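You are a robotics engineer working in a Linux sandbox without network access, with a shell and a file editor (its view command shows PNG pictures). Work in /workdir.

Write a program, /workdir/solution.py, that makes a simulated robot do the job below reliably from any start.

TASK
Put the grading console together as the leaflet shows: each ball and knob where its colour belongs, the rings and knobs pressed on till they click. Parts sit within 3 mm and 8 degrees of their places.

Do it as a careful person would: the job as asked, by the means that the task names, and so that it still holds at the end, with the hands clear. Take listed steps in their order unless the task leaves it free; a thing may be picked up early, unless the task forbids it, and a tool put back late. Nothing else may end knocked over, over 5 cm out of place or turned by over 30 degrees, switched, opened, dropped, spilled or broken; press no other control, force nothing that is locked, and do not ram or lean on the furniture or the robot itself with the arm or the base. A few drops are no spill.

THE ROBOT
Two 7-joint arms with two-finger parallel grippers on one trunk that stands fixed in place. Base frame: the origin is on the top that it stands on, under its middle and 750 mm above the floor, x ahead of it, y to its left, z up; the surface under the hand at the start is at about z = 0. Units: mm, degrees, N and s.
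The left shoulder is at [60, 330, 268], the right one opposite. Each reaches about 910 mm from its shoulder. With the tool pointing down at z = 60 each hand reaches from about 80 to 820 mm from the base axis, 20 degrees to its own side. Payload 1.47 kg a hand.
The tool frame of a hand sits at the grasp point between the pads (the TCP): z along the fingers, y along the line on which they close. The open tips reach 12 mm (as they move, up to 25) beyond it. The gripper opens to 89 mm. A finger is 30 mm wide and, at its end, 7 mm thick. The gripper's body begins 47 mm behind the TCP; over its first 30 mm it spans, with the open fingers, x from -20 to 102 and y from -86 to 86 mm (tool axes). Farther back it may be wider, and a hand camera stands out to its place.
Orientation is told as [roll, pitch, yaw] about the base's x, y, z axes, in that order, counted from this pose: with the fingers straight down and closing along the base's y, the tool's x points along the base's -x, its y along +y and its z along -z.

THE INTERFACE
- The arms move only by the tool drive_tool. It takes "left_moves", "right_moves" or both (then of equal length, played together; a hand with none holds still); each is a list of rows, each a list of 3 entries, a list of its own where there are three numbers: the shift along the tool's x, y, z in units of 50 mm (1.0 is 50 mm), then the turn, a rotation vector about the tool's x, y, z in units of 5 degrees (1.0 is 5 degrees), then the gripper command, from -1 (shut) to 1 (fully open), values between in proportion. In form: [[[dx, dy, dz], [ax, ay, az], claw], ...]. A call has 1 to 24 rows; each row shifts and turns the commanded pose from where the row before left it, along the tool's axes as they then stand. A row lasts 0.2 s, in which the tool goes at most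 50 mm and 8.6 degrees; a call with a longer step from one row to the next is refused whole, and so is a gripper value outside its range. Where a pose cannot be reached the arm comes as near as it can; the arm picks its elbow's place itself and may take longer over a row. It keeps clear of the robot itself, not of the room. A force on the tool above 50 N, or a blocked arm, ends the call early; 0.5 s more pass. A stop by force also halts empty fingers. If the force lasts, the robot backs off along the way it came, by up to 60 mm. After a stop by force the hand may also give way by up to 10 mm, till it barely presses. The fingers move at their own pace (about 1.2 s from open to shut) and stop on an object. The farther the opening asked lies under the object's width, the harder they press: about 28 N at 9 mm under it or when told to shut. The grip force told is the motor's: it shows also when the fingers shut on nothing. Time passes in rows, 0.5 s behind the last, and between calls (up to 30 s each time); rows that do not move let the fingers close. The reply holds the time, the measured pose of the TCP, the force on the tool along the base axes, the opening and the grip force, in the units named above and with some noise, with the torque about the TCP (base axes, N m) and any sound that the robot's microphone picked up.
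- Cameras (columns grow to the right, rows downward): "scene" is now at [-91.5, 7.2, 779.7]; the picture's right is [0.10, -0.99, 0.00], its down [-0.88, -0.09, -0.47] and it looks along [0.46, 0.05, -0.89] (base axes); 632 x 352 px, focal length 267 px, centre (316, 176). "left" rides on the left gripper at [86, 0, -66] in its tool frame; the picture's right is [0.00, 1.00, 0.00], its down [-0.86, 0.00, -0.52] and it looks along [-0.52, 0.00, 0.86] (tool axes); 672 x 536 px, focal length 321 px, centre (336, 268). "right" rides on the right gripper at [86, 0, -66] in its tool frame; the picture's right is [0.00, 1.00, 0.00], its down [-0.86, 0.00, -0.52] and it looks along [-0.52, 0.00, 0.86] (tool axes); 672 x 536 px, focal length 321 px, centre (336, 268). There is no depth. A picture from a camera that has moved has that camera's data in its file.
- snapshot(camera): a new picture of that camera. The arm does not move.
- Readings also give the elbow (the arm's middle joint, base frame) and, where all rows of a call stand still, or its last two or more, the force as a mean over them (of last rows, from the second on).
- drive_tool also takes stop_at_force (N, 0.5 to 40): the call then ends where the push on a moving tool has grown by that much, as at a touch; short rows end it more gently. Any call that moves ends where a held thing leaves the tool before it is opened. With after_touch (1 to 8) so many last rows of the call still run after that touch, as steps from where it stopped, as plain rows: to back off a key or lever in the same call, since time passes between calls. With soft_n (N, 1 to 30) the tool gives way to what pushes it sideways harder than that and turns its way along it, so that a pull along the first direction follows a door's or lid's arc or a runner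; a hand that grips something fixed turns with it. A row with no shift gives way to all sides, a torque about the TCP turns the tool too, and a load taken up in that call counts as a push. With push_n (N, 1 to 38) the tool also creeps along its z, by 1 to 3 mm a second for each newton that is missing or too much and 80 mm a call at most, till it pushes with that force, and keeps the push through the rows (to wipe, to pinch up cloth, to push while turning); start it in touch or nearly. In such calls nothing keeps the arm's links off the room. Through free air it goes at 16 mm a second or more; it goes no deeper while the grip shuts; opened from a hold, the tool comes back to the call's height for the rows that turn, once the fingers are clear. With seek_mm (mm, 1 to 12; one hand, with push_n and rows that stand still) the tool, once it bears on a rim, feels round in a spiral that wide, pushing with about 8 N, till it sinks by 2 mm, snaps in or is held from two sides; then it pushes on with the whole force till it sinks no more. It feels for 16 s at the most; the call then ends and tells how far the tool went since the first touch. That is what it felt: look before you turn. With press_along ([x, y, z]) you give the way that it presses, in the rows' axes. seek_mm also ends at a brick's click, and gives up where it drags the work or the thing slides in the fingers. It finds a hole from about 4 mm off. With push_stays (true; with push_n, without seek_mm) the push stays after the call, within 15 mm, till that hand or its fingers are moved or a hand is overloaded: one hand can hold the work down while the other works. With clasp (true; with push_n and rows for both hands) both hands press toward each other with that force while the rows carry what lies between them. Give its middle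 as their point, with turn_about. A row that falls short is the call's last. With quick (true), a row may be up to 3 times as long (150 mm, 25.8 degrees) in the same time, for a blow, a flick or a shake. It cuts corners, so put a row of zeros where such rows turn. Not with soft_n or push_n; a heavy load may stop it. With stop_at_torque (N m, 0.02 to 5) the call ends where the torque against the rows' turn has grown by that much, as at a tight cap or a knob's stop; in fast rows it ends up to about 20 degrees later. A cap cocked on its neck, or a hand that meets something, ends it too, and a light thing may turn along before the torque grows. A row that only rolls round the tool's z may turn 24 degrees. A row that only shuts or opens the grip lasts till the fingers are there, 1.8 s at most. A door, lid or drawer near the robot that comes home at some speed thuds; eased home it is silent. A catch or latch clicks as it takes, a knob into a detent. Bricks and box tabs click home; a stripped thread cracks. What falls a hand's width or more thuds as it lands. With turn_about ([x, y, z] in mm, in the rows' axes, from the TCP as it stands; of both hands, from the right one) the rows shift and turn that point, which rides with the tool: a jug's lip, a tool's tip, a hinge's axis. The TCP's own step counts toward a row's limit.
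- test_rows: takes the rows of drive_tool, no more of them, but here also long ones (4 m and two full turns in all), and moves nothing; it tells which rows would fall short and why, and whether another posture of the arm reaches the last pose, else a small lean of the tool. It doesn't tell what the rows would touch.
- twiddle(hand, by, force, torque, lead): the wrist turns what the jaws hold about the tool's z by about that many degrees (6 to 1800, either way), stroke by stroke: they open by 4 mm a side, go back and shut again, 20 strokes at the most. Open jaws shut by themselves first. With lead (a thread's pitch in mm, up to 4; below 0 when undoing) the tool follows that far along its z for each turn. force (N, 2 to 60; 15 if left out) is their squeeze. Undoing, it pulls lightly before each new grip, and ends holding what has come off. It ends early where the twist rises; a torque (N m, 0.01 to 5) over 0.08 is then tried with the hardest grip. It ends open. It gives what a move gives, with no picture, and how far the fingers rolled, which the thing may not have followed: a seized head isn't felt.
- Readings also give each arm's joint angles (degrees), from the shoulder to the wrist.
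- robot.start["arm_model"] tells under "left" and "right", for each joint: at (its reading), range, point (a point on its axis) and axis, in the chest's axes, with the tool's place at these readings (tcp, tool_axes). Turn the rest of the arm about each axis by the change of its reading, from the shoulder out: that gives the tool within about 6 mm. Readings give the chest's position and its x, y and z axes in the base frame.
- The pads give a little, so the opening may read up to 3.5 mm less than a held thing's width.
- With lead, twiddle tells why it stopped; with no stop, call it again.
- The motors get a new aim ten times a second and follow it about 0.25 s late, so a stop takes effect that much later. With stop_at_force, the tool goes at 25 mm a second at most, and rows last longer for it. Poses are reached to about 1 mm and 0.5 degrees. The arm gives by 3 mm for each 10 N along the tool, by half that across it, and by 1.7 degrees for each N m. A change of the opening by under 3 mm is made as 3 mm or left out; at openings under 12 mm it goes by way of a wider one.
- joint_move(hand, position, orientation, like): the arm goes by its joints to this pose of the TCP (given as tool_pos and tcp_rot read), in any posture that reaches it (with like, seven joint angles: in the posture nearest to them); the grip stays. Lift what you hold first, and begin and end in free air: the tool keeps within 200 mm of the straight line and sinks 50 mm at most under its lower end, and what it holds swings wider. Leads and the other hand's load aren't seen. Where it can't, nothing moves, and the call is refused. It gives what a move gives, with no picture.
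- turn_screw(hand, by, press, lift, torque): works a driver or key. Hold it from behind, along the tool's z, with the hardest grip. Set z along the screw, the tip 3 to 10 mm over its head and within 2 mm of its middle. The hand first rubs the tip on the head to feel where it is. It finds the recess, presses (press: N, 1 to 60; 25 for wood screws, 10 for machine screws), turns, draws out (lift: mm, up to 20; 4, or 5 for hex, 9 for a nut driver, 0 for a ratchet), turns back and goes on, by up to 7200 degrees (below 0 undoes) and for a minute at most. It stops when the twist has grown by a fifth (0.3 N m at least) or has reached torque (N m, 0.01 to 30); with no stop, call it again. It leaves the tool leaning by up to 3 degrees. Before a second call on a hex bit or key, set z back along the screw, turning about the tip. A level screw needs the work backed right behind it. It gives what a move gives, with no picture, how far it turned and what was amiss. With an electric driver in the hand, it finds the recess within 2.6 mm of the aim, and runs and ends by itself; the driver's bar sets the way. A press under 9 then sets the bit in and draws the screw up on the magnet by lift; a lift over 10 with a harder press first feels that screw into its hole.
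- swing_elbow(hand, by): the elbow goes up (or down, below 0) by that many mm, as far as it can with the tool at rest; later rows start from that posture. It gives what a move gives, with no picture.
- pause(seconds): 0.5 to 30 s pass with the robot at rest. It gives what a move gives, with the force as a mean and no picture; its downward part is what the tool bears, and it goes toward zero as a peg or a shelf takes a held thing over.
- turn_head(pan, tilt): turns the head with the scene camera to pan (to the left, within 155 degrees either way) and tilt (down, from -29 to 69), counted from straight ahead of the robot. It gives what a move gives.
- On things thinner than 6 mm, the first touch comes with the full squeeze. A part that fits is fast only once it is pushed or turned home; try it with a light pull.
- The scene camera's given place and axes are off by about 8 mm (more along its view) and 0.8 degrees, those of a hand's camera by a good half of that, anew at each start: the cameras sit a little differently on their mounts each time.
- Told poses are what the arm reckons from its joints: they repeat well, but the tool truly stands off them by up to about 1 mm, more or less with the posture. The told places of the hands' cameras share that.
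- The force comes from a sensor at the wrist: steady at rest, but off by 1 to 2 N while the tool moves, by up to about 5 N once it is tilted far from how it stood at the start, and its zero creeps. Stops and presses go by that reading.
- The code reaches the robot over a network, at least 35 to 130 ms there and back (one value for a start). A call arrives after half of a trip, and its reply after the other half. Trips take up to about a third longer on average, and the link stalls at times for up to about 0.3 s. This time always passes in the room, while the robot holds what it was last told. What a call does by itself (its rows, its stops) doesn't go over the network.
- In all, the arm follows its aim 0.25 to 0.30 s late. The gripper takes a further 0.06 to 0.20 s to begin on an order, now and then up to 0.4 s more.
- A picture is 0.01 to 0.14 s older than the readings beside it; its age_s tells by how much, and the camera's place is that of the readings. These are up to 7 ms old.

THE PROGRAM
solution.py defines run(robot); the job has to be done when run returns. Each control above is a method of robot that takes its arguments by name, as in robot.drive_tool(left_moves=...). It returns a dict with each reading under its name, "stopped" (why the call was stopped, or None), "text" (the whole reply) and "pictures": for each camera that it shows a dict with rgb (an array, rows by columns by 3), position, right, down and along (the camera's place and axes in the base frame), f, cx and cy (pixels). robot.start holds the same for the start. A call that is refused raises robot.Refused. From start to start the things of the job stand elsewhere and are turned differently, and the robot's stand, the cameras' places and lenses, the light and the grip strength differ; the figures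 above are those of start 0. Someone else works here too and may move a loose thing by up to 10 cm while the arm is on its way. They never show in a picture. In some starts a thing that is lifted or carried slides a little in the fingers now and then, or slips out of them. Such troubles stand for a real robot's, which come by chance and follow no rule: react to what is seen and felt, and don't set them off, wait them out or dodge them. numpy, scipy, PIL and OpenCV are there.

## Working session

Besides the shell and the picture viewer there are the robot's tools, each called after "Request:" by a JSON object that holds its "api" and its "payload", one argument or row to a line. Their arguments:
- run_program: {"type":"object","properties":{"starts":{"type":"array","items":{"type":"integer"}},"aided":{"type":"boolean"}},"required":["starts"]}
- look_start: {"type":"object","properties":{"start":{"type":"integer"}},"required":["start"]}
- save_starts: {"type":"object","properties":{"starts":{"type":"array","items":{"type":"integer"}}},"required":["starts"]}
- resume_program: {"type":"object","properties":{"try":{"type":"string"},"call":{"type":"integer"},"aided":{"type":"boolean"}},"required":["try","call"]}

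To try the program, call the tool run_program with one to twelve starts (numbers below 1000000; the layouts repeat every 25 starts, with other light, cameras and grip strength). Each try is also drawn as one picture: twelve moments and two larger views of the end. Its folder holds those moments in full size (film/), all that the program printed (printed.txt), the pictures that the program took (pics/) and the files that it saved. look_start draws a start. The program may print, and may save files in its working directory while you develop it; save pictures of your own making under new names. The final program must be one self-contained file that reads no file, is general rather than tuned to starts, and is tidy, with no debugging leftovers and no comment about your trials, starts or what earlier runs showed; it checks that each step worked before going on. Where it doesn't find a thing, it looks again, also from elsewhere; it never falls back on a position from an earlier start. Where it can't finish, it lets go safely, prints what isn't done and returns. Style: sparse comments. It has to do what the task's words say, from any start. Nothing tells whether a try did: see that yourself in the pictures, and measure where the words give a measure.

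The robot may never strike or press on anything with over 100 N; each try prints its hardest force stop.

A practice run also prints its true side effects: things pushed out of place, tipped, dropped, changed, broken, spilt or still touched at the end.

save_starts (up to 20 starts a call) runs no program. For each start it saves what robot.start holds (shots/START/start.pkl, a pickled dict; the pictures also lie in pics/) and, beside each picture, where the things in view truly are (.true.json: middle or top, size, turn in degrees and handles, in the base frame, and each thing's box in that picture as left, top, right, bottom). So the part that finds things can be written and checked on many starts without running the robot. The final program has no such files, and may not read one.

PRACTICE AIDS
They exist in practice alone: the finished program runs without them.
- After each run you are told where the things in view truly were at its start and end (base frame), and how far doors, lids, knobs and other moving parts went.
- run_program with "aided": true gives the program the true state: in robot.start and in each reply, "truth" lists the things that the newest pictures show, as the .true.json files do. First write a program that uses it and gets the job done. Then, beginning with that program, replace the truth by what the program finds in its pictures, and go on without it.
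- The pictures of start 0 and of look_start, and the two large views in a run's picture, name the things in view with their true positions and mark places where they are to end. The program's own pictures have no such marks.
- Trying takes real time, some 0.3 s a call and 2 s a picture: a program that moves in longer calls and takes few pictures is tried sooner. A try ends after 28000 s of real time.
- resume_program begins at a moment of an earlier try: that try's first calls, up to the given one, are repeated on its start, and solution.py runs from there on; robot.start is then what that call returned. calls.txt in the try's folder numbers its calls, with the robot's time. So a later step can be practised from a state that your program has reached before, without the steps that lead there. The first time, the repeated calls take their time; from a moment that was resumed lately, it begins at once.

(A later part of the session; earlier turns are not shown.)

Request:
{"api": "run_program", "payload": {
  "starts": [500,501,502,503,504,505,506,507,508,509,510,511]
}}

```text
start 500: the program ran to its end; ended at 510 s after 266 calls; force stops 0; side effects: none; picture: runs/016_start500/film.png
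truly, at the start (base frame, mm): blue trackball middle [299.0, 293.0, 31.0], turned -171.0 degrees; grey trackball middle [236.0, 190.0, 31.0], turned 89.0 degrees; orange trackball middle [503.0, 299.0, 31.0], turned -107.0 degrees; trackball ring middle [177.0, -285.0, 12.0], turned -141.0 degrees; trackball ring middle [269.0, -324.0, 17.0], turned 89.0 degrees; trackball ring middle [432.0, -313.0, 17.0], turned -24.0 degrees; red encoder knob middle [343.0, -248.0, 21.0], turned -164.0 degrees; green encoder knob middle [454.0, 277.0, 21.0], turned 5.0 degrees; blue encoder knob middle [246.0, -207.0, 21.0], turned 80.0 degrees; yellow encoder knob middle [183.0, 9.0, 10.0], turned -90.0 degrees; white encoder knob middle [224.0, -132.0, 21.0], turned -88.0 degrees; grading console body middle [360.0, -20.0, 36.0], turned -90.0 degrees; grading console leaflet middle [616.0, -20.0, 144.0], turned -90.0 degrees; grading console kit board middle [455.0, -20.0, 8.0], turned -90.0 degrees
truly, at the end (base frame, mm): blue trackball middle [330.0, 88.0, 45.0], turned -82.0 degrees; grey trackball middle [330.0, -20.0, 45.0], turned 88.0 degrees; orange trackball middle [330.0, -128.0, 45.0], turned -152.0 degrees; trackball ring middle [330.0, -128.0, 53.0], turned 11.0 degrees; trackball ring middle [330.0, -20.0, 53.0], turned 149.0 degrees; trackball ring middle [330.0, 88.0, 53.0], turned -85.0 degrees; red encoder knob middle [403.0, 108.0, 60.0], turned -149.0 degrees; green encoder knob middle [403.0, 44.0, 60.0], turned -40.0 degrees; blue encoder knob middle [403.0, -20.0, 60.0], turned 95.0 degrees; yellow encoder knob middle [403.0, -84.0, 60.0], turned 89.0 degrees; white encoder knob middle [403.0, -148.0, 60.0], turned -73.0 degrees
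silver ring at y = 108 on the console: the fingers did not close on it
The console is put together.

start 501: the program ran to its end; ended at 524 s after 288 calls; force stops 0; side effects: none; picture: runs/016_start501/film.png
truly, at the start (base frame, mm): blue trackball middle [512.0, 253.0, 31.0], turned -166.0 degrees; grey trackball middle [205.0, 200.0, 31.0], turned 59.0 degrees; orange trackball middle [337.0, 184.0, 31.0], turned 1.0 degrees; trackball ring middle [207.0, -337.0, 17.0], turned -109.0 degrees; trackball ring middle [320.0, -352.0, 17.0], turned -113.0 degrees; trackball ring middle [430.0, -323.0, 17.0], turned -112.0 degrees; red encoder knob middle [159.0, -177.0, 11.0], turned -84.0 degrees; green encoder knob middle [304.0, 298.0, 21.0], turned 83.0 degrees; blue encoder knob middle [293.0, -230.0, 21.0], turned 146.0 degrees; yellow encoder knob middle [156.0, -214.0, 10.0], turned 100.0 degrees; white encoder knob middle [154.0, -46.0, 10.0], turned 177.0 degrees; grading console body middle [360.0, -20.0, 36.0], turned -90.0 degrees; grading console leaflet middle [616.0, -20.0, 144.0], turned -90.0 degrees; grading console kit board middle [455.0, -20.0, 8.0], turned -90.0 degrees
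truly, at the end (base frame, mm): blue trackball middle [330.0, 88.0, 45.0], turned -152.0 degrees; grey trackball middle [330.0, -20.0, 45.0], turned 43.0 degrees; orange trackball middle [330.0, -128.0, 45.0], turned 77.0 degrees; trackball ring middle [330.0, -20.0, 53.0], turned -49.0 degrees; trackball ring middle [330.0, 88.0, 53.0], turned -173.0 degrees; trackball ring middle [330.0, -128.0, 53.0], turned -70.0 degrees; red encoder knob middle [403.0, 108.0, 60.0], turned 99.0 degrees; green encoder knob middle [403.0, 44.0, 60.0], turned 37.0 degrees; blue encoder knob middle [403.0, -20.0, 60.0], turned -166.0 degrees; yellow encoder knob middle [403.0, -84.0, 60.0], turned 84.0 degrees; white encoder knob middle [403.0, -148.0, 60.0], turned 146.0 degrees
silver ring at y = -108 on the console: it slipped out of the fingers
red knob at y = 128 on the console: the fingers did not close on it
The console is put together.

start 502: the program ran to its end; ended at 607 s after 331 calls; force stops 0; side effects: none; picture: runs/016_start502/film.png
truly, at the start (base frame, mm): blue trackball middle [434.0, 303.0, 31.0], turned -99.0 degrees; grey trackball middle [508.0, 317.0, 31.0], turned -141.0 degrees; orange trackball middle [490.0, 226.0, 31.0], turned -3.0 degrees; trackball ring middle [185.0, -224.0, 14.0], turned 54.0 degrees; trackball ring middle [360.0, -260.0, 17.0], turned -131.0 degrees; trackball ring middle [469.0, -370.0, 14.0], turned -12.0 degrees; red encoder knob middle [180.0, -301.0, 11.0], turned -87.0 degrees; green encoder knob middle [483.0, -6.0, 21.0], turned -29.0 degrees; blue encoder knob middle [151.0, -86.0, 10.0], turned -130.0 degrees; yellow encoder knob middle [237.0, -95.0, 21.0], turned -17.0 degrees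; white encoder knob middle [164.0, -159.0, 11.0], turned 96.0 degrees; grading console body middle [360.0, -20.0, 36.0], turned -90.0 degrees; grading console kit board middle [455.0, -20.0, 8.0], turned -90.0 degrees; grading console leaflet middle [616.0, -20.0, 144.0], turned -90.0 degrees
truly, at the end (base frame, mm): blue trackball middle [330.0, 88.0, 45.0], turned -84.0 degrees; grey trackball middle [330.0, -20.0, 45.0], turned 159.0 degrees; orange trackball middle [330.0, -127.0, 45.0], turned -48.0 degrees; trackball ring middle [330.0, -128.0, 53.0], turned -170.0 degrees; trackball ring middle [330.0, 88.0, 53.0], turned 154.0 degrees; trackball ring middle [330.0, -20.0, 53.0], turned 47.0 degrees; red encoder knob middle [403.0, 108.0, 60.0], turned -76.0 degrees; green encoder knob middle [403.0, 44.0, 60.0], turned -15.0 degrees; blue encoder knob middle [403.0, -20.0, 60.0], turned -145.0 degrees; yellow encoder knob middle [403.0, -84.0, 60.0], turned -32.0 degrees; white encoder knob middle [403.0, -148.0, 60.0], turned 67.0 degrees
white knob at y = -128 on the console: it is not where it was
The console is put together.

start 503: the program ran to its end; ended at 447 s after 242 calls; force stops 0; side effects: none; picture: runs/016_start503/film.png
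truly, at the start (base frame, mm): blue trackball middle [363.0, 291.0, 31.0], turned -103.0 degrees; grey trackball middle [202.0, 411.0, 31.0], turned -59.0 degrees; orange trackball middle [312.0, 409.0, 31.0], turned -65.0 degrees; trackball ring middle [131.0, -162.0, 6.0], turned -139.0 degrees; trackball ring middle [414.0, -283.0, 12.0], turned 22.0 degrees; trackball ring middle [464.0, -188.0, 17.0], turned 120.0 degrees; red encoder knob middle [242.0, 143.0, 21.0], turned -28.0 degrees; green encoder knob middle [506.0, 378.0, 21.0], turned 20.0 degrees; blue encoder knob middle [340.0, -257.0, 21.0], turned -114.0 degrees; yellow encoder knob middle [129.0, -37.0, 10.0], turned 138.0 degrees; white encoder knob middle [177.0, -34.0, 10.0], turned -63.0 degrees; grading console body middle [360.0, 80.0, 36.0], turned -90.0 degrees; grading console kit board middle [455.0, 80.0, 8.0], turned -90.0 degrees; grading console leaflet middle [616.0, 80.0, 144.0], turned -90.0 degrees
truly, at the end (base frame, mm): blue trackball middle [330.0, 188.0, 45.0], turned -88.0 degrees; grey trackball middle [330.0, 80.0, 45.0], turned -119.0 degrees; orange trackball middle [330.0, -28.0, 45.0], turned -140.0 degrees; trackball ring middle [330.0, -28.0, 53.0], turned -169.0 degrees; trackball ring middle [330.0, 80.0, 53.0], turned -67.0 degrees; trackball ring middle [330.0, 188.0, 53.0], turned 150.0 degrees; red encoder knob middle [403.0, 208.0, 60.0], turned 137.0 degrees; green encoder knob middle [403.0, 144.0, 60.0], turned -11.0 degrees; blue encoder knob middle [403.0, 80.0, 60.0], turned -79.0 degrees; yellow encoder knob middle [403.0, 16.0, 60.0], turned 107.0 degrees; white encoder knob middle [403.0, -48.0, 60.0], turned 117.0 degrees
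The console is put together.

start 504: the program ran to its end; ended at 478 s after 271 calls; force stops 0; side effects: none; picture: runs/016_start504/film.png
truly, at the start (base frame, mm): blue trackball middle [202.0, 10.0, 31.0], turned 28.0 degrees; grey trackball middle [303.0, 71.0, 31.0], turned -57.0 degrees; orange trackball middle [379.0, 116.0, 31.0], turned -29.0 degrees; trackball ring middle [312.0, -475.0, 17.0], turned -90.0 degrees; trackball ring middle [436.0, -545.0, 17.0], turned -145.0 degrees; red encoder knob middle [222.0, -460.0, 21.0], turned 163.0 degrees; green encoder knob middle [295.0, -16.0, 21.0], turned -86.0 degrees; blue encoder knob middle [367.0, -588.0, 11.0], turned 11.0 degrees; yellow encoder knob middle [180.0, -166.0, 10.0], turned -37.0 degrees; white encoder knob middle [473.0, -234.0, 21.0], turned -174.0 degrees; grading console leaflet middle [616.0, -220.0, 144.0], turned -90.0 degrees; grading console body middle [360.0, -220.0, 36.0], turned -90.0 degrees; grading console kit board middle [455.0, -220.0, 8.0], turned -90.0 degrees
truly, at the end (base frame, mm): blue trackball middle [330.0, -112.0, 45.0], turned 43.0 degrees; grey trackball middle [330.0, -220.0, 45.0], turned -70.0 degrees; orange trackball middle [330.0, -328.0, 45.0], turned -75.0 degrees; trackball ring middle [330.0, -328.0, 53.0], turned -169.0 degrees; trackball ring middle [330.0, -220.0, 53.0], turned -16.0 degrees; trackball ring middle [330.0, -112.0, 53.0], turned -102.0 degrees; red encoder knob middle [403.0, -92.0, 60.0], turned -160.0 degrees; green encoder knob middle [403.0, -156.0, 60.0], turned -12.0 degrees; blue encoder knob middle [403.0, -220.0, 60.0], turned 22.0 degrees; yellow encoder knob middle [403.0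, -284.0, 60.0], turned -52.0 degrees; white encoder knob middle [403.0, -348.0, 60.0], turned 171.0 degrees; grading console body middle [360.0, -220.0, 36.0], turned -90.0 degrees
red knob at y = 128 on the console: the fingers did not close on it
The console is put together.

start 505: the program ran to its end; ended at 559 s after 302 calls; force stops 0; side effects: none; picture: runs/016_start505/film.png
truly, at the start (base frame, mm): blue trackball middle [203.0, 124.0, 31.0], turned 159.0 degrees; grey trackball middle [436.0, 191.0, 31.0], turned 119.0 degrees; orange trackball middle [216.0, 240.0, 31.0], turned 59.0 degrees; trackball ring middle [218.0, -141.0, 17.0], turned -108.0 degrees; trackball ring middle [431.0, -366.0, 15.0], turned -165.0 degrees; trackball ring middle [417.0, -280.0, 17.0], turned -177.0 degrees; red encoder knob middle [284.0, -251.0, 21.0], turned 135.0 degrees; green encoder knob middle [367.0, 348.0, 11.0], turned 180.0 degrees; blue encoder knob middle [295.0, -354.0, 21.0], turned -67.0 degrees; yellow encoder knob middle [173.0, -24.0, 10.0], turned 23.0 degrees; white encoder knob middle [142.0, -206.0, 10.0], turned -99.0 degrees; grading console body middle [360.0, -20.0, 36.0], turned -90.0 degrees; grading console leaflet middle [616.0, -20.0, 144.0], turned -90.0 degrees; grading console kit board middle [455.0, -20.0, 8.0], turned -90.0 degrees
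truly, at the end (base frame, mm): blue trackball middle [330.0, 88.0, 45.0], turned 160.0 degrees; grey trackball middle [330.0, -20.0, 45.0], turned -163.0 degrees; orange trackball middle [330.0, -128.0, 45.0], turned 45.0 degrees; trackball ring middle [330.0, -128.0, 53.0], turned -108.0 degrees; trackball ring middle [330.0, -20.0, 53.0], turned -106.0 degrees; trackball ring middle [330.0, 88.0, 53.0], turned -134.0 degrees; red encoder knob middle [403.0, 108.0, 60.0], turned 141.0 degrees; green encoder knob middle [403.0, 44.0, 60.0], turned 20.0 degrees; blue encoder knob middle [403.0, -20.0, 60.0], turned -9.0 degrees; yellow encoder knob middle [403.0, -84.0, 60.0], turned -151.0 degrees; white encoder knob middle [403.0, -148.0, 60.0], turned -113.0 degrees
red knob at y = 128 on the console: the fingers did not close on it
The console is put together.

start 506: the program ran to its end; ended at 538 s after 284 calls; force stops 0; side effects: none; picture: runs/016_start506/film.png
truly, at the start (base frame, mm): blue trackball middle [429.0, 307.0, 31.0], turned 91.0 degrees; grey trackball middle [223.0, 407.0, 31.0], turned -36.0 degrees; orange trackball middle [219.0, 244.0, 31.0], turned 45.0 degrees; trackball ring middle [104.0, -36.0, 6.0], turned -30.0 degrees; trackball ring middle [295.0, -206.0, 17.0], turned -82.0 degrees; trackball ring middle [454.0, -275.0, 13.0], turned -54.0 degrees; red encoder knob middle [166.0, 34.0, 11.0], turned 89.0 degrees; green encoder knob middle [494.0, 368.0, 21.0], turned -147.0 degrees; blue encoder knob middle [479.0, 106.0, 21.0], turned 76.0 degrees; yellow encoder knob middle [434.0, -128.0, 21.0], turned -142.0 degrees; white encoder knob middle [148.0, -122.0, 10.0], turned -102.0 degrees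; grading console leaflet middle [616.0, 80.0, 144.0], turned -90.0 degrees; grading console body middle [360.0, 80.0, 36.0], turned -90.0 degrees; grading console kit board middle [455.0, 80.0, 8.0], turned -90.0 degrees
truly, at the end (base frame, mm): blue trackball middle [330.0, 188.0, 45.0], turned 92.0 degrees; grey trackball middle [331.0, 80.0, 45.0], turned -97.0 degrees; orange trackball middle [330.0, -28.0, 45.0], turned 17.0 degrees; trackball ring middle [330.0, -28.0, 53.0], turned 135.0 degrees; trackball ring middle [330.0, 188.0, 53.0], turned -36.0 degrees; trackball ring middle [330.0, 80.0, 53.0], turned -145.0 degrees; red encoder knob middle [403.0, 208.0, 60.0], turned 16.0 degrees; green encoder knob middle [403.0, 144.0, 60.0], turned -117.0 degrees; blue encoder knob middle [403.0, 80.0, 60.0], turned 76.0 degrees; yellow encoder knob middle [403.0, 16.0, 60.0], turned 159.0 degrees; white encoder knob middle [403.0, -48.0, 60.0], turned -56.0 degrees
The console is put together.

start 507: the program ran to its end; ended at 489 s after 265 calls; force stops 0; side effects: none; picture: runs/016_start507/film.png
truly, at the start (base frame, mm): blue trackball middle [456.0, 276.0, 31.0], turned 163.0 degrees; grey trackball middle [483.0, 35.0, 31.0], turned 177.0 degrees; orange trackball middle [225.0, 232.0, 31.0], turned -47.0 degrees; trackball ring middle [111.0, 10.0, 6.0], turned -127.0 degrees; trackball ring middle [357.0, -247.0, 17.0], turned -10.0 degrees; trackball ring middle [346.0, -346.0, 17.0], turned -173.0 degrees; red encoder knob middle [455.0, -226.0, 21.0], turned -111.0 degrees; green encoder knob middle [388.0, 218.0, 21.0], turned 36.0 degrees; blue encoder knob middle [257.0, -385.0, 11.0], turned 179.0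 degrees; yellow encoder knob middle [249.0, -185.0, 21.0], turned 18.0 degrees; white encoder knob middle [196.0, 31.0, 21.0], turned -149.0 degrees; grading console leaflet middle [616.0, -20.0, 144.0], turned -90.0 degrees; grading console body middle [360.0, -20.0, 36.0], turned -90.0 degrees; grading console kit board middle [455.0, -20.0, 8.0], turned -90.0 degrees
truly, at the end (base frame, mm): blue trackball middle [330.0, 89.0, 45.0], turned 162.0 degrees; grey trackball middle [330.0, -20.0, 45.0], turned 162.0 degrees; orange trackball middle [330.0, -128.0, 45.0], turned -63.0 degrees; trackball ring middle [330.0, -128.0, 53.0], turned 48.0 degrees; trackball ring middle [330.0, -20.0, 53.0], turned 35.0 degrees; trackball ring middle [330.0, 88.0, 53.0], turned 127.0 degrees; red encoder knob middle [403.0, 108.0, 60.0], turned -67.0 degrees; green encoder knob middle [403.0, 44.0, 60.0], turned -9.0 degrees; blue encoder knob middle [403.0, -20.0, 60.0], turned -65.0 degrees; yellow encoder knob middle [403.0, -84.0, 60.0], turned 19.0 degrees; white encoder knob middle [403.0, -148.0, 60.0], turned -177.0 degrees
The console is put together.

start 508: the program ran to its end; ended at 442 s after 248 calls; force stops 0; side effects: none; picture: runs/016_start508/film.png
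truly, at the start (base frame, mm): blue trackball middle [317.0, 120.0, 31.0], turned -52.0 degrees; grey trackball middle [293.0, 10.0, 31.0], turned -31.0 degrees; orange trackball middle [93.0, -68.0, 31.0], turned 15.0 degrees; trackball ring middle [505.0, -470.0, 17.0], turned 138.0 degrees; trackball ring middle [701.0, -371.0, 17.0], turned -131.0 degrees; trackball ring middle [576.0, -553.0, 6.0], turned -169.0 degrees; red encoder knob middle [476.0, -80.0, 21.0], turned -95.0 degrees; green encoder knob middle [131.0, -114.0, 21.0], turned -75.0 degrees; blue encoder knob middle [466.0, -517.0, 10.0], turned -132.0 degrees; yellow encoder knob middle [438.0, -414.0, 21.0], turned -90.0 degrees; white encoder knob middle [424.0, -462.0, 10.0], turned 83.0 degrees; grading console leaflet middle [591.0, -3.0, 144.0], turned -45.0 degrees; grading console body middle [410.0, -184.0, 36.0], turned -45.0 degrees; grading console kit board middle [477.0, -117.0, 8.0], turned -45.0 degrees
truly, at the end (base frame, mm): blue trackball middle [313.0, -129.0, 45.0], turned 26.0 degrees; grey trackball middle [389.0, -205.0, 45.0], turned -47.0 degrees; orange trackball middle [466.0, -281.0, 45.0], turned 150.0 degrees; trackball ring middle [313.0, -129.0, 53.0], turned -178.0 degrees; trackball ring middle [465.0, -281.0, 53.0], turned -101.0 degrees; trackball ring middle [389.0, -205.0, 53.0], turned 133.0 degrees; red encoder knob middle [350.0, -63.0, 60.0], turned -81.0 degrees; green encoder knob middle [395.0, -108.0, 60.0], turned -119.0 degrees; blue encoder knob middle [441.0, -153.0, 60.0], turned -101.0 degrees; yellow encoder knob middle [486.0, -199.0, 60.0], turned -61.0 degrees; white encoder knob middle [531.0, -244.0, 60.0], turned 83.0 degrees
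silver ring at y = 0 on the console: it slipped out of the fingers
The console is put together.

start 509: the program ran to its end; ended at 450 s after 242 calls; force stops 0; side effects: none; picture: runs/016_start509/film.png
truly, at the start (base frame, mm): blue trackball middle [207.0, 290.0, 31.0], turned 9.0 degrees; grey trackball middle [361.0, 407.0, 31.0], turned 162.0 degrees; orange trackball middle [201.0, 402.0, 31.0], turned 102.0 degrees; trackball ring middle [143.0, -191.0, 6.0], turned -82.0 degrees; trackball ring middle [280.0, -277.0, 12.0], turned -31.0 degrees; trackball ring middle [354.0, -163.0, 17.0], turned -157.0 degrees; red encoder knob middle [248.0, 172.0, 21.0], turned 102.0 degrees; green encoder knob middle [393.0, 306.0, 21.0], turned 147.0 degrees; blue encoder knob middle [386.0, -228.0, 21.0], turned -65.0 degrees; yellow encoder knob middle [167.0, 13.0, 10.0], turned 71.0 degrees; white encoder knob middle [242.0, -106.0, 21.0], turned -25.0 degrees; grading console body middle [360.0, 80.0, 36.0], turned -90.0 degrees; grading console leaflet middle [616.0, 80.0, 144.0], turned -90.0 degrees; grading console kit board middle [455.0, 80.0, 8.0], turned -90.0 degrees
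truly, at the end (base frame, mm): blue trackball middle [330.0, 188.0, 45.0], turned -171.0 degrees; grey trackball middle [330.0, 80.0, 45.0], turned 117.0 degrees; orange trackball middle [330.0, -28.0, 45.0], turned -94.0 degrees; trackball ring middle [330.0, -28.0, 53.0], turned -83.0 degrees; trackball ring middle [330.0, 80.0, 53.0], turned -136.0 degrees; trackball ring middle [330.0, 188.0, 53.0], turned -157.0 degrees; red encoder knob middle [403.0, 208.0, 60.0], turned 103.0 degrees; green encoder knob middle [403.0, 144.0, 60.0], turned 132.0 degrees; blue encoder knob middle [403.0, 80.0, 60.0], turned -34.0 degrees; yellow encoder knob middle [403.0, 16.0, 60.0], turned 103.0 degrees; white encoder knob middle [403.0, -48.0, 60.0], turned -24.0 degrees
The console is put together.

start 510: the program ran to its end; ended at 458 s after 244 calls; force stops 0; side effects: none; picture: runs/016_start510/film.png
truly, at the start (base frame, mm): blue trackball middle [279.0, 243.0, 31.0], turned 78.0 degrees; grey trackball middle [274.0, 355.0, 31.0], turned 9.0 degrees; orange trackball middle [436.0, 337.0, 31.0], turned -63.0 degrees; trackball ring middle [54.0, -201.0, 6.0], turned -13.0 degrees; trackball ring middle [377.0, -325.0, 13.0], turned -38.0 degrees; trackball ring middle [394.0, -235.0, 17.0], turned -90.0 degrees; red encoder knob middle [126.0, -8.0, 10.0], turned 50.0 degrees; green encoder knob middle [173.0, 211.0, 21.0], turned -2.0 degrees; blue encoder knob middle [182.0, -146.0, 21.0], turned -143.0 degrees; yellow encoder knob middle [404.0, -170.0, 21.0], turned -18.0 degrees; white encoder knob middle [325.0, -186.0, 21.0], turned 1.0 degrees; grading console body middle [310.0, 30.0, 36.0], turned -90.0 degrees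; grading console leaflet middle [566.0, 30.0, 144.0], turned -90.0 degrees; grading console kit board middle [405.0, 30.0, 8.0], turned -90.0 degrees
truly, at the end (base frame, mm): blue trackball middle [280.0, 138.0, 45.0], turned -162.0 degrees; grey trackball middle [280.0, 30.0, 45.0], turned -39.0 degrees; orange trackball middle [280.0, -78.0, 45.0], turned -123.0 degrees; trackball ring middle [280.0, -78.0, 53.0], turned -57.0 degrees; trackball ring middle [280.0, 30.0, 53.0], turned 38.0 degrees; trackball ring middle [280.0, 138.0, 53.0], turned 179.0 degrees; red encoder knob middle [353.0, 158.0, 60.0], turned -129.0 degrees; green encoder knob middle [353.0, 94.0, 60.0], turned 28.0 degrees; blue encoder knob middle [353.0, 30.0, 60.0], turned -145.0 degrees; yellow encoder knob middle [353.0, -34.0, 60.0], turned 27.0 degrees; white encoder knob middle [353.0, -98.0, 60.0], turned -178.0 degrees
white knob at y = -128 on the console: it is not where it was
The console is put together.

start 511: the program ran to its end; ended at 476 s after 262 calls; force stops 0; side effects: none; picture: runs/016_start511/film.png
truly, at the start (base frame, mm): blue trackball middle [370.0, 216.0, 31.0], turned -76.0 degrees; grey trackball middle [246.0, 310.0, 31.0], turned -11.0 degrees; orange trackball middle [492.0, 226.0, 31.0], turned -113.0 degrees; trackball ring middle [112.0, -191.0, 6.0], turned -27.0 degrees; trackball ring middle [274.0, -259.0, 17.0], turned 4.0 degrees; trackball ring middle [306.0, -369.0, 14.0], turned 47.0 degrees; red encoder knob middle [248.0, 28.0, 21.0], turned -108.0 degrees; green encoder knob middle [346.0, 279.0, 21.0], turned 99.0 degrees; blue encoder knob middle [210.0, -164.0, 21.0], turned -163.0 degrees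; yellow encoder knob middle [230.0, -92.0, 21.0], turned -75.0 degrees; white encoder knob middle [167.0, -112.0, 11.0], turned 91.0 degrees; grading console body middle [360.0, -20.0, 36.0], turned -90.0 degrees; grading console kit board middle [455.0, -20.0, 8.0], turned -90.0 degrees; grading console leaflet middle [616.0, -20.0, 144.0], turned -90.0 degrees
truly, at the end (base frame, mm): blue trackball middle [330.0, 88.0, 45.0], turned -46.0 degrees; grey trackball middle [330.0, -20.0, 45.0], turned -55.0 degrees; orange trackball middle [330.0, -128.0, 45.0], turned -158.0 degrees; trackball ring middle [330.0, -128.0, 53.0], turned -43.0 degrees; trackball ring middle [330.0, -20.0, 53.0], turned 19.0 degrees; trackball ring middle [330.0, 88.0, 53.0], turned -13.0 degrees; red encoder knob middle [403.0, 108.0, 60.0], turned -107.0 degrees; green encoder knob middle [403.0, 44.0, 60.0], turned 144.0 degrees; blue encoder knob middle [403.0, -20.0, 60.0], turned -149.0 degrees; yellow encoder knob middle [403.0, -84.0, 60.0], turned -45.0 degrees; white encoder knob middle [403.0, -148.0, 60.0], turned 106.0 degrees
The console is put together.
```

```bash
cd /workdir && ls -la solution.py bak/solution_r016.py && cmp solution.py bak/solution_r016.py && echo same && wc -l solution.py && ls runs | tail -20
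```

```text
-rw-r--r-- 1 agent agent 83903 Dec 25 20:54 bak/solution_r016.py
-rw-r--r-- 1 agent agent 83903 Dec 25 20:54 solution.py
same
1729 solution.py
015_start400
015_start401
015_start402
015_start405
015_start406
015_start411
015_start412
015_start418
016_start500
016_start501
016_start502
016_start503
016_start504
016_start505
016_start506
016_start507
016_start508
016_start509
016_start510
016_start511
```

Request:
{"api": "run_program", "payload": {
  "starts": [512,513,514,515,516,517,518,519,520,521,522,523]
}}

```text
start 512: the program ran to its end; ended at 524 s after 271 calls; force stops 0; side effects: none; picture: runs/017_start512/film.png
truly, at the start (base frame, mm): blue trackball middle [199.0, 462.0, 31.0], turned -132.0 degrees; grey trackball middle [460.0, 397.0, 31.0], turned -137.0 degrees; orange trackball middle [293.0, 441.0, 31.0], turned 147.0 degrees; trackball ring middle [120.0, 17.0, 6.0], turned 23.0 degrees; trackball ring middle [131.0, -87.0, 6.0], turned 88.0 degrees; trackball ring middle [424.0, -209.0, 6.0], turned 55.0 degrees; red encoder knob middle [259.0, -175.0, 10.0], turned 32.0 degrees; green encoder knob middle [333.0, 505.0, 21.0], turned 136.0 degrees; blue encoder knob middle [164.0, 110.0, 11.0], turned -83.0 degrees; yellow encoder knob middle [362.0, -81.0, 21.0], turned 162.0 degrees; white encoder knob middle [179.0, 206.0, 10.0], turned -155.0 degrees; grading console leaflet middle [616.0, 180.0, 144.0], turned -90.0 degrees; grading console body middle [360.0, 180.0, 36.0], turned -90.0 degrees; grading console kit board middle [455.0, 180.0, 8.0], turned -90.0 degrees
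truly, at the end (base frame, mm): blue trackball middle [330.0, 288.0, 45.0], turned 75.0 degrees; grey trackball middle [330.0, 180.0, 45.0], turned -168.0 degrees; orange trackball middle [330.0, 72.0, 45.0], turned 87.0 degrees; trackball ring middle [330.0, 180.0, 53.0], turned 113.0 degrees; trackball ring middle [330.0, 288.0, 53.0], turned 179.0 degrees; trackball ring middle [330.0, 72.0, 53.0], turned 70.0 degrees; red encoder knob middle [403.0, 308.0, 60.0], turned 107.0 degrees; green encoder knob middle [403.0, 244.0, 60.0], turned 120.0 degrees; blue encoder knob middle [403.0, 180.0, 60.0], turned -85.0 degrees; yellow encoder knob middle [403.0, 116.0, 60.0], turned -168.0 degrees; white encoder knob middle [403.0, 52.0, 60.0], turned -156.0 degrees
silver ring at y = 108 on the console: the fingers did not close on it
The console is put together.

start 513: the program ran to its end; ended at 518 s after 286 calls; force stops 0; side effects: none; picture: runs/017_start513/film.png
truly, at the start (base frame, mm): blue trackball middle [457.0, 288.0, 31.0], turned -176.0 degrees; grey trackball middle [460.0, 406.0, 31.0], turned 54.0 degrees; orange trackball middle [228.0, 385.0, 31.0], turned -95.0 degrees; trackball ring middle [375.0, -277.0, 12.0], turned -36.0 degrees; trackball ring middle [182.0, -235.0, 13.0], turned 113.0 degrees; trackball ring middle [341.0, -159.0, 17.0], turned -117.0 degrees; red encoder knob middle [145.0, 90.0, 10.0], turned -47.0 degrees; green encoder knob middle [166.0, 222.0, 11.0], turned 79.0 degrees; blue encoder knob middle [140.0, -102.0, 10.0], turned 35.0 degrees; yellow encoder knob middle [249.0, -161.0, 21.0], turned -51.0 degrees; white encoder knob middle [196.0, -35.0, 21.0], turned 47.0 degrees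; grading console leaflet middle [616.0, 80.0, 144.0], turned -90.0 degrees; grading console body middle [360.0, 80.0, 36.0], turned -90.0 degrees; grading console kit board middle [455.0, 80.0, 8.0], turned -90.0 degrees
truly, at the end (base frame, mm): blue trackball middle [330.0, 188.0, 45.0], turned -115.0 degrees; grey trackball middle [331.0, 80.0, 45.0], turned -6.0 degrees; orange trackball middle [330.0, -28.0, 45.0], turned -170.0 degrees; trackball ring middle [330.0, 80.0, 53.0], turned -125.0 degrees; trackball ring middle [330.0, -28.0, 53.0], turned -110.0 degrees; trackball ring middle [330.0, 188.0, 53.0], turned -71.0 degrees; red encoder knob middle [403.0, 208.0, 60.0], turned 59.0 degrees; green encoder knob middle [403.0, 144.0, 60.0], turned 3.0 degrees; blue encoder knob middle [403.0, 80.0, 60.0], turned 50.0 degrees; yellow encoder knob middle [403.0, 16.0, 60.0], turned -22.0 degrees; white encoder knob middle [403.0, -48.0, 60.0], turned 74.0 degrees
The console is put together.

start 514: the program ran to its end; ended at 468 s after 252 calls; force stops 0; side effects: none; picture: runs/017_start514/film.png
truly, at the start (base frame, mm): blue trackball middle [317.0, 275.0, 31.0], turned 72.0 degrees; grey trackball middle [451.0, 309.0, 31.0], turned -120.0 degrees; orange trackball middle [166.0, 309.0, 31.0], turned -137.0 degrees; trackball ring middle [280.0, -227.0, 17.0], turned -26.0 degrees; trackball ring middle [207.0, -324.0, 13.0], turned 41.0 degrees; trackball ring middle [127.0, -64.0, 12.0], turned 101.0 degrees; red encoder knob middle [131.0, -171.0, 10.0], turned 122.0 degrees; green encoder knob middle [442.0, 60.0, 21.0], turned 13.0 degrees; blue encoder knob middle [317.0, -292.0, 21.0], turned 10.0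 degrees; yellow encoder knob middle [121.0, 58.0, 10.0], turned -4.0 degrees; white encoder knob middle [182.0, 122.0, 21.0], turned 167.0 degrees; grading console leaflet middle [566.0, 30.0, 144.0], turned -90.0 degrees; grading console body middle [310.0, 30.0, 36.0], turned -90.0 degrees; grading console kit board middle [405.0, 30.0, 8.0], turned -90.0 degrees
truly, at the end (base frame, mm): blue trackball middle [280.0, 138.0, 45.0], turned -125.0 degrees; grey trackball middle [280.0, 30.0, 45.0], turned -165.0 degrees; orange trackball middle [280.0, -78.0, 45.0], turned 45.0 degrees; trackball ring middle [280.0, 138.0, 53.0], turned -12.0 degrees; trackball ring middle [280.0, -78.0, 53.0], turned 71.0 degrees; trackball ring middle [280.0, 30.0, 53.0], turned -78.0 degrees; red encoder knob middle [353.0, 158.0, 60.0], turned -42.0 degrees; green encoder knob middle [353.0, 94.0, 60.0], turned 28.0 degrees; blue encoder knob middle [353.0, 30.0, 60.0], turned 55.0 degrees; yellow encoder knob middle [353.0, -34.0, 60.0], turned 11.0 degrees; white encoder knob middle [353.0, -98.0, 60.0], turned 137.0 degrees
orange ball at y = -108 on the console: the hand met something on its way down
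orange ball at y = -108 on the console: the hand met something on its way down
The console is put together.

start 515: the program ran to its end; ended at 496 s after 245 calls; force stops 0; side effects: none; picture: runs/017_start515/film.png
truly, at the start (base frame, mm): blue trackball middle [230.0, 257.0, 31.0], turned -157.0 degrees; grey trackball middle [294.0, 317.0, 31.0], turned -161.0 degrees; orange trackball middle [491.0, 310.0, 31.0], turned 9.0 degrees; trackball ring middle [173.0, -147.0, 12.0], turned -92.0 degrees; trackball ring middle [356.0, -376.0, 13.0], turned -23.0 degrees; trackball ring middle [452.0, -337.0, 17.0], turned 127.0 degrees; red encoder knob middle [287.0, -336.0, 21.0], turned 170.0 degrees; green encoder knob middle [447.0, 210.0, 21.0], turned -17.0 degrees; blue encoder knob middle [158.0, 62.0, 10.0], turned 124.0 degrees; yellow encoder knob middle [231.0, -248.0, 21.0], turned -117.0 degrees; white encoder knob middle [180.0, 1.0, 10.0], turned 23.0 degrees; grading console leaflet middle [616.0, -20.0, 144.0], turned -90.0 degrees; grading console body middle [360.0, -20.0, 36.0], turned -90.0 degrees; grading console kit board middle [455.0, -20.0, 8.0], turned -90.0 degrees
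truly, at the end (base frame, mm): blue trackball middle [330.0, 88.0, 45.0], turned -144.0 degrees; grey trackball middle [330.0, -20.0, 45.0], turned 139.0 degrees; orange trackball middle [330.0, -128.0, 45.0], turned -37.0 degrees; trackball ring middle [330.0, -128.0, 53.0], turned -106.0 degrees; trackball ring middle [330.0, -20.0, 53.0], turned 36.0 degrees; trackball ring middle [330.0, 88.0, 53.0], turned 66.0 degrees; red encoder knob middle [403.0, 108.0, 60.0], turned -145.0 degrees; green encoder knob middle [403.0, 44.0, 60.0], turned 36.0 degrees; blue encoder knob middle [403.0, -20.0, 60.0], turned 164.0 degrees; yellow encoder knob middle [403.0, -84.0, 60.0], turned -86.0 degrees; white encoder knob middle [403.0, -148.0, 60.0], turned -159.0 degrees
The console is put together.

start 516: the program ran to its end; ended at 475 s after 249 calls; force stops 0; side effects: none; picture: runs/017_start516/film.png
truly, at the start (base frame, mm): blue trackball middle [150.0, 203.0, 31.0], turned -178.0 degrees; grey trackball middle [329.0, 279.0, 31.0], turned -173.0 degrees; orange trackball middle [148.0, 121.0, 31.0], turned 77.0 degrees; trackball ring middle [390.0, -372.0, 13.0], turned -165.0 degrees; trackball ring middle [203.0, -368.0, 14.0], turned -115.0 degrees; trackball ring middle [119.0, -243.0, 11.0], turned -98.0 degrees; red encoder knob middle [208.0, -255.0, 21.0], turned 134.0 degrees; green encoder knob middle [432.0, 283.0, 21.0], turned -173.0 degrees; blue encoder knob middle [102.0, -6.0, 10.0], turned -71.0 degrees; yellow encoder knob middle [94.0, -61.0, 10.0], turned 155.0 degrees; white encoder knob middle [120.0, -125.0, 10.0], turned 71.0 degrees; grading console body middle [310.0, -20.0, 36.0], turned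 -90.0 degrees; grading console leaflet middle [566.0, -20.0, 144.0], turned -90.0 degrees; grading console kit board middle [405.0, -20.0, 8.0], turned -90.0 degrees
truly, at the end (base frame, mm): blue trackball middle [280.0, 88.0, 45.0], turned 49.0 degrees; grey trackball middle [280.0, -20.0, 45.0], turned 114.0 degrees; orange trackball middle [280.0, -128.0, 45.0], turned -27.0 degrees; trackball ring middle [280.0, 88.0, 53.0], turned -45.0 degrees; trackball ring middle [280.0, -20.0, 53.0], turned -39.0 degrees; trackball ring middle [280.0, -128.0, 53.0], turned 8.0 degrees; red encoder knob middle [353.0, 108.0, 60.0], turned 131.0 degrees; green encoder knob middle [353.0, 44.0, 60.0], turned 158.0 degrees; blue encoder knob middle [353.0, -20.0, 60.0], turned 109.0 degrees; yellow encoder knob middle [353.0, -84.0, 60.0], turned 66.0 degrees; white encoder knob middle [353.0, -148.0, 60.0], turned 57.0 degrees
red knob at y = 128 on the console: the fingers did not close on it
The console is put together.

start 517: the program ran to its end; ended at 456 s after 243 calls; force stops 0; side effects: none; picture: runs/017_start517/film.png
truly, at the start (base frame, mm): blue trackball middle [319.0, 189.0, 31.0], turned -2.0 degrees; grey trackball middle [454.0, 291.0, 31.0], turned 178.0 degrees; orange trackball middle [197.0, 160.0, 31.0], turned -166.0 degrees; trackball ring middle [227.0, -296.0, 17.0], turned -122.0 degrees; trackball ring middle [170.0, -122.0, 11.0], turned 162.0 degrees; trackball ring middle [368.0, -337.0, 17.0], turned 73.0 degrees; red encoder knob middle [230.0, -372.0, 10.0], turned -4.0 degrees; green encoder knob middle [313.0, 254.0, 21.0], turned -85.0 degrees; blue encoder knob middle [161.0, -223.0,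 10.0], turned 168.0 degrees; yellow encoder knob middle [238.0, -100.0, 21.0], turned 42.0 degrees; white encoder knob middle [179.0, 8.0, 10.0], turned -64.0 degrees; grading console body middle [360.0, -20.0, 36.0], turned -90.0 degrees; grading console kit board middle [455.0, -20.0, 8.0], turned -90.0 degrees; grading console leaflet middle [616.0, -20.0, 144.0], turned -90.0 degrees
truly, at the end (base frame, mm): blue trackball middle [330.0, 88.0, 45.0], turned -122.0 degrees; grey trackball middle [330.0, -19.0, 45.0], turned -122.0 degrees; orange trackball middle [330.0, -128.0, 45.0], turned -163.0 degrees; trackball ring middle [330.0, -128.0, 53.0], turned 28.0 degrees; trackball ring middle [330.0, -20.0, 53.0], turned 147.0 degrees; trackball ring middle [330.0, 88.0, 53.0], turned 119.0 degrees; red encoder knob middle [403.0, 108.0, 60.0], turned 85.0 degrees; green encoder knob middle [403.0, 44.0, 60.0], turned -84.0 degrees; blue encoder knob middle [403.0, -20.0, 60.0], turned 167.0 degrees; yellow encoder knob middle [403.0, -84.0, 60.0], turned 27.0 degrees; white encoder knob middle [403.0, -148.0, 60.0], turned 116.0 degrees
The console is put together.

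start 518: the program ran to its end; ended at 559 s after 305 calls; force stops 0; side effects: none; picture: runs/017_start518/film.png
truly, at the start (base frame, mm): blue trackball middle [504.0, 151.0, 31.0], turned -158.0 degrees; grey trackball middle [235.0, 46.0, 31.0], turned -36.0 degrees; orange trackball middle [483.0, 217.0, 31.0], turned -153.0 degrees; trackball ring middle [232.0, -428.0, 17.0], turned 162.0 degrees; trackball ring middle [379.0, -380.0, 17.0], turned 83.0 degrees; trackball ring middle [453.0, -478.0, 12.0], turned -137.0 degrees; red encoder knob middle [153.0, -102.0, 10.0], turned -159.0 degrees; green encoder knob middle [182.0, 62.0, 11.0], turned -77.0 degrees; blue encoder knob middle [477.0, -205.0, 21.0], turned -69.0 degrees; yellow encoder knob middle [288.0, -345.0, 21.0], turned 170.0 degrees; white encoder knob middle [168.0, -273.0, 11.0], turned -79.0 degrees; grading console body middle [360.0, -120.0, 36.0], turned -90.0 degrees; grading console kit board middle [455.0, -120.0, 8.0], turned -90.0 degrees; grading console leaflet middle [616.0, -120.0, 144.0], turned -90.0 degrees
truly, at the end (base frame, mm): blue trackball middle [330.0, -12.0, 45.0], turned -173.0 degrees; grey trackball middle [330.0, -120.0, 45.0], turned 111.0 degrees; orange trackball middle [330.0, -227.0, 45.0], turned 162.0 degrees; trackball ring middle [330.0, -228.0, 53.0], turned -137.0 degrees; trackball ring middle [330.0, -12.0, 53.0], turned 22.0 degrees; trackball ring middle [330.0, -120.0, 53.0], turned -61.0 degrees; red encoder knob middle [403.0, 8.0, 60.0], turned 157.0 degrees; green encoder knob middle [403.0, -56.0, 60.0], turned 127.0 degrees; blue encoder knob middle [403.0, -120.0, 60.0], turned -71.0 degrees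; yellow encoder knob middle [403.0, -184.0, 60.0], turned -162.0 degrees; white encoder knob middle [403.0, -248.0, 60.0], turned -11.0 degrees
The console is put together.

start 519: the program ran to its end; ended at 458 s after 243 calls; force stops 0; side effects: none; picture: runs/017_start519/film.png
truly, at the start (base frame, mm): blue trackball middle [329.0, 189.0, 31.0], turned 14.0 degrees; grey trackball middle [259.0, 197.0, 31.0], turned -46.0 degrees; orange trackball middle [260.0, 308.0, 31.0], turned -124.0 degrees; trackball ring middle [210.0, -357.0, 15.0], turned -46.0 degrees; trackball ring middle [406.0, -369.0, 14.0], turned 145.0 degrees; trackball ring middle [126.0, -222.0, 6.0], turned -134.0 degrees; red encoder knob middle [132.0, 2.0, 10.0], turned -45.0 degrees; green encoder knob middle [488.0, 40.0, 21.0], turned 107.0 degrees; blue encoder knob middle [238.0, -216.0, 21.0], turned -69.0 degrees; yellow encoder knob middle [404.0, -230.0, 21.0], turned 1.0 degrees; white encoder knob middle [139.0, -124.0, 10.0], turned -103.0 degrees; grading console leaflet middle [616.0, -20.0, 144.0], turned -90.0 degrees; grading console body middle [360.0, -20.0, 36.0], turned -90.0 degrees; grading console kit board middle [455.0, -20.0, 8.0], turned -90.0 degrees
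truly, at the end (base frame, mm): blue trackball middle [330.0, 88.0, 45.0], turned -113.0 degrees; grey trackball middle [330.0, -19.0, 45.0], turned -92.0 degrees; orange trackball middle [331.0, -128.0, 45.0], turned -50.0 degrees; trackball ring middle [330.0, -128.0, 53.0], turned 117.0 degrees; trackball ring middle [330.0, 88.0, 53.0], turned -142.0 degrees; trackball ring middle [330.0, -20.0, 53.0], turned -59.0 degrees; red encoder knob middle [403.0, 108.0, 60.0], turned 2.0 degrees; green encoder knob middle [403.0, 44.0, 60.0], turned 122.0 degrees; blue encoder knob middle [403.0, -20.0, 60.0], turned -53.0 degrees; yellow encoder knob middle [403.0, -84.0, 60.0], turned 2.0 degrees; white encoder knob middle [403.0, -148.0, 60.0], turned 59.0 degrees
The console is put together.

start 520: the program ran to its end; ended at 553 s after 312 calls; force stops 0; side effects: none; picture: runs/017_start520/film.png
truly, at the start (base frame, mm): blue trackball middle [453.0, 475.0, 31.0], turned -170.0 degrees; grey trackball middle [292.0, 514.0, 31.0], turned 116.0 degrees; trackball ring middle [259.0, -59.0, 17.0], turned 63.0 degrees; trackball ring middle [425.0, -216.0, 6.0], turned 6.0 degrees; trackball ring middle [431.0, -40.0, 17.0], turned 10.0 degrees; red encoder knob middle [184.0, 139.0, 10.0], turned 66.0 degrees; green encoder knob middle [371.0, 517.0, 21.0], turned -152.0 degrees; blue encoder knob middle [341.0, -156.0, 21.0], turned -73.0 degrees; yellow encoder knob middle [176.0, -110.0, 11.0], turned -92.0 degrees; white encoder knob middle [168.0, -30.0, 11.0], turned 96.0 degrees; grading console leaflet middle [616.0, 180.0, 144.0], turned -90.0 degrees; grading console body middle [360.0, 180.0, 36.0], turned -90.0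 degrees; grading console kit board middle [455.0, 180.0, 8.0], turned -90.0 degrees
truly, at the end (base frame, mm): blue trackball middle [330.0, 288.0, 45.0], turned 130.0 degrees; grey trackball middle [330.0, 180.0, 45.0], turned 61.0 degrees; orange trackball middle [330.0, 72.0, 45.0], turned 119.0 degrees; trackball ring middle [330.0, 288.0, 53.0], turned 93.0 degrees; trackball ring middle [330.0, 72.0, 53.0], turned -48.0 degrees; trackball ring middle [330.0, 180.0, 53.0], turned -50.0 degrees; red encoder knob middle [403.0, 308.0, 60.0], turned 81.0 degrees; green encoder knob middle [403.0, 244.0, 60.0], turned 163.0 degrees; blue encoder knob middle [403.0, 180.0, 60.0], turned -28.0 degrees; yellow encoder knob middle [403.0, 116.0, 60.0], turned -16.0 degrees; white encoder knob middle [403.0, 52.0, 60.0], turned 167.0 degrees
truly, parts that move: tripod pan base turns from -90 (shut) to 90 (open) degrees: 0 at the start, 0 to 0 on the way, 0 at the end
silver ring at y = -108 on the console: the fingers did not close on it
The console is put together.

start 521: the program ran to its end; ended at 437 s after 239 calls; force stops 0; side effects: none; picture: runs/017_start521/film.png
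truly, at the start (base frame, mm): blue trackball middle [212.0, 390.0, 31.0], turned -128.0 degrees; grey trackball middle [370.0, 505.0, 31.0], turned 135.0 degrees; orange trackball middle [464.0, 476.0, 31.0], turned -115.0 degrees; trackball ring middle [117.0, -21.0, 6.0], turned 47.0 degrees; trackball ring middle [270.0, -127.0, 17.0], turned 41.0 degrees; trackball ring middle [396.0, -169.0, 14.0], turned 174.0 degrees; red encoder knob middle [131.0, 97.0, 10.0], turned 153.0 degrees; blue encoder knob middle [244.0, 235.0, 21.0], turned -56.0 degrees; yellow encoder knob middle [229.0, 22.0, 21.0], turned 128.0 degrees; white encoder knob middle [471.0, 143.0, 21.0], turned 83.0 degrees; grading console leaflet middle [616.0, 180.0, 144.0], turned -90.0 degrees; grading console body middle [360.0, 180.0, 36.0], turned -90.0 degrees; grading console kit board middle [455.0, 180.0, 8.0], turned -90.0 degrees
truly, at the end (base frame, mm): blue trackball middle [330.0, 288.0, 45.0], turned 53.0 degrees; grey trackball middle [330.0, 180.0, 45.0], turned 76.0 degrees; orange trackball middle [330.0, 72.0, 45.0], turned -160.0 degrees; trackball ring middle [330.0, 72.0, 53.0], turned 15.0 degrees; trackball ring middle [330.0, 288.0, 53.0], turned 71.0 degrees; trackball ring middle [330.0, 180.0, 53.0], turned 112.0 degrees; red encoder knob middle [403.0, 308.0, 60.0], turned -162.0 degrees; green encoder knob middle [403.0, 244.0, 60.0], turned 149.0 degrees; blue encoder knob middle [403.0, 180.0, 60.0], turned -57.0 degrees; yellow encoder knob middle [403.0, 116.0, 60.0], turned 160.0 degrees; white encoder knob middle [403.0, 52.0, 60.0], turned 82.0 degrees
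The console is put together.

start 522: the program ran to its end; ended at 508 s after 265 calls; force stops 0; side effects: none; picture: runs/017_start522/film.png
truly, at the start (base frame, mm): blue trackball middle [331.0, 256.0, 31.0], turned -49.0 degrees; grey trackball middle [403.0, 338.0, 31.0], turned -27.0 degrees; orange trackball middle [480.0, 317.0, 31.0], turned -6.0 degrees; trackball ring middle [99.0, -78.0, 6.0], turned -112.0 degrees; trackball ring middle [317.0, -210.0, 17.0], turned 8.0 degrees; trackball ring middle [157.0, -177.0, 17.0], turned -103.0 degrees; red encoder knob middle [245.0, -266.0, 21.0], turned 179.0 degrees; green encoder knob middle [282.0, 363.0, 21.0], turned -98.0 degrees; blue encoder knob middle [121.0, 96.0, 11.0], turned 94.0 degrees; yellow encoder knob middle [219.0, -195.0, 21.0], turned 170.0 degrees; white encoder knob middle [82.0, 81.0, 10.0], turned -62.0 degrees; grading console leaflet middle [566.0, 30.0, 144.0], turned -90.0 degrees; grading console body middle [310.0, 30.0, 36.0], turned -90.0 degrees; grading console kit board middle [405.0, 30.0, 8.0], turned -90.0 degrees
truly, at the end (base frame, mm): blue trackball middle [280.0, 138.0, 45.0], turned 115.0 degrees; grey trackball middle [280.0, 30.0, 45.0], turned -72.0 degrees; orange trackball middle [280.0, -78.0, 45.0], turned -51.0 degrees; trackball ring middle [280.0, 138.0, 53.0], turned 113.0 degrees; trackball ring middle [280.0, 30.0, 53.0], turned -82.0 degrees; trackball ring middle [280.0, -78.0, 53.0], turned -117.0 degrees; red encoder knob middle [353.0, 158.0, 60.0], turned -151.0 degrees; green encoder knob middle [353.0, 94.0, 60.0], turned -144.0 degrees; blue encoder knob middle [353.0, 30.0, 60.0], turned -167.0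 degrees; yellow encoder knob middle [353.0, -34.0, 60.0], turned -24.0 degrees; white encoder knob middle [353.0, -98.0, 60.0], turned 15.0 degrees
The console is put together.

start 523: the program ran to its end; ended at 458 s after 242 calls; force stops 0; side effects: none; picture: runs/017_start523/film.png
truly, at the start (base frame, mm): blue trackball middle [346.0, 190.0, 31.0], turned 42.0 degrees; grey trackball middle [435.0, 310.0, 31.0], turned 1.0 degrees; orange trackball middle [277.0, 294.0, 31.0], turned -179.0 degrees; trackball ring middle [364.0, -253.0, 17.0], turned 173.0 degrees; trackball ring middle [227.0, -380.0, 12.0], turned 88.0 degrees; trackball ring middle [58.0, -140.0, 6.0], turned 61.0 degrees; red encoder knob middle [181.0, -177.0, 10.0], turned 45.0 degrees; green encoder knob middle [223.0, 171.0, 21.0], turned 93.0 degrees; blue encoder knob middle [136.0, 25.0, 10.0], turned -34.0 degrees; yellow encoder knob middle [156.0, -110.0, 10.0], turned -95.0 degrees; white encoder knob middle [196.0, -43.0, 21.0], turned -89.0 degrees; grading console body middle [360.0, -20.0, 36.0], turned -90.0 degrees; grading console leaflet middle [616.0, -20.0, 144.0], turned -90.0 degrees; grading console kit board middle [455.0, -20.0, 8.0], turned -90.0 degrees
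truly, at the end (base frame, mm): blue trackball middle [330.0, 88.0, 45.0], turned -77.0 degrees; grey trackball middle [330.0, -20.0, 45.0], turned 76.0 degrees; orange trackball middle [330.0, -128.0, 45.0], turned 150.0 degrees; trackball ring middle [330.0, 88.0, 53.0], turned -140.0 degrees; trackball ring middle [330.0, -128.0, 53.0], turned 166.0 degrees; trackball ring middle [330.0, -20.0, 53.0], turned 16.0 degrees; red encoder knob middle [403.0, 108.0, 60.0], turned 46.0 degrees; green encoder knob middle [403.0, 44.0, 60.0], turned 79.0 degrees; blue encoder knob middle [403.0, -20.0, 60.0], turned -93.0 degrees; yellow encoder knob middle [403.0, -84.0, 60.0], turned -124.0 degrees; white encoder knob middle [403.0, -148.0, 60.0], turned -118.0 degrees
The console is put together.
```

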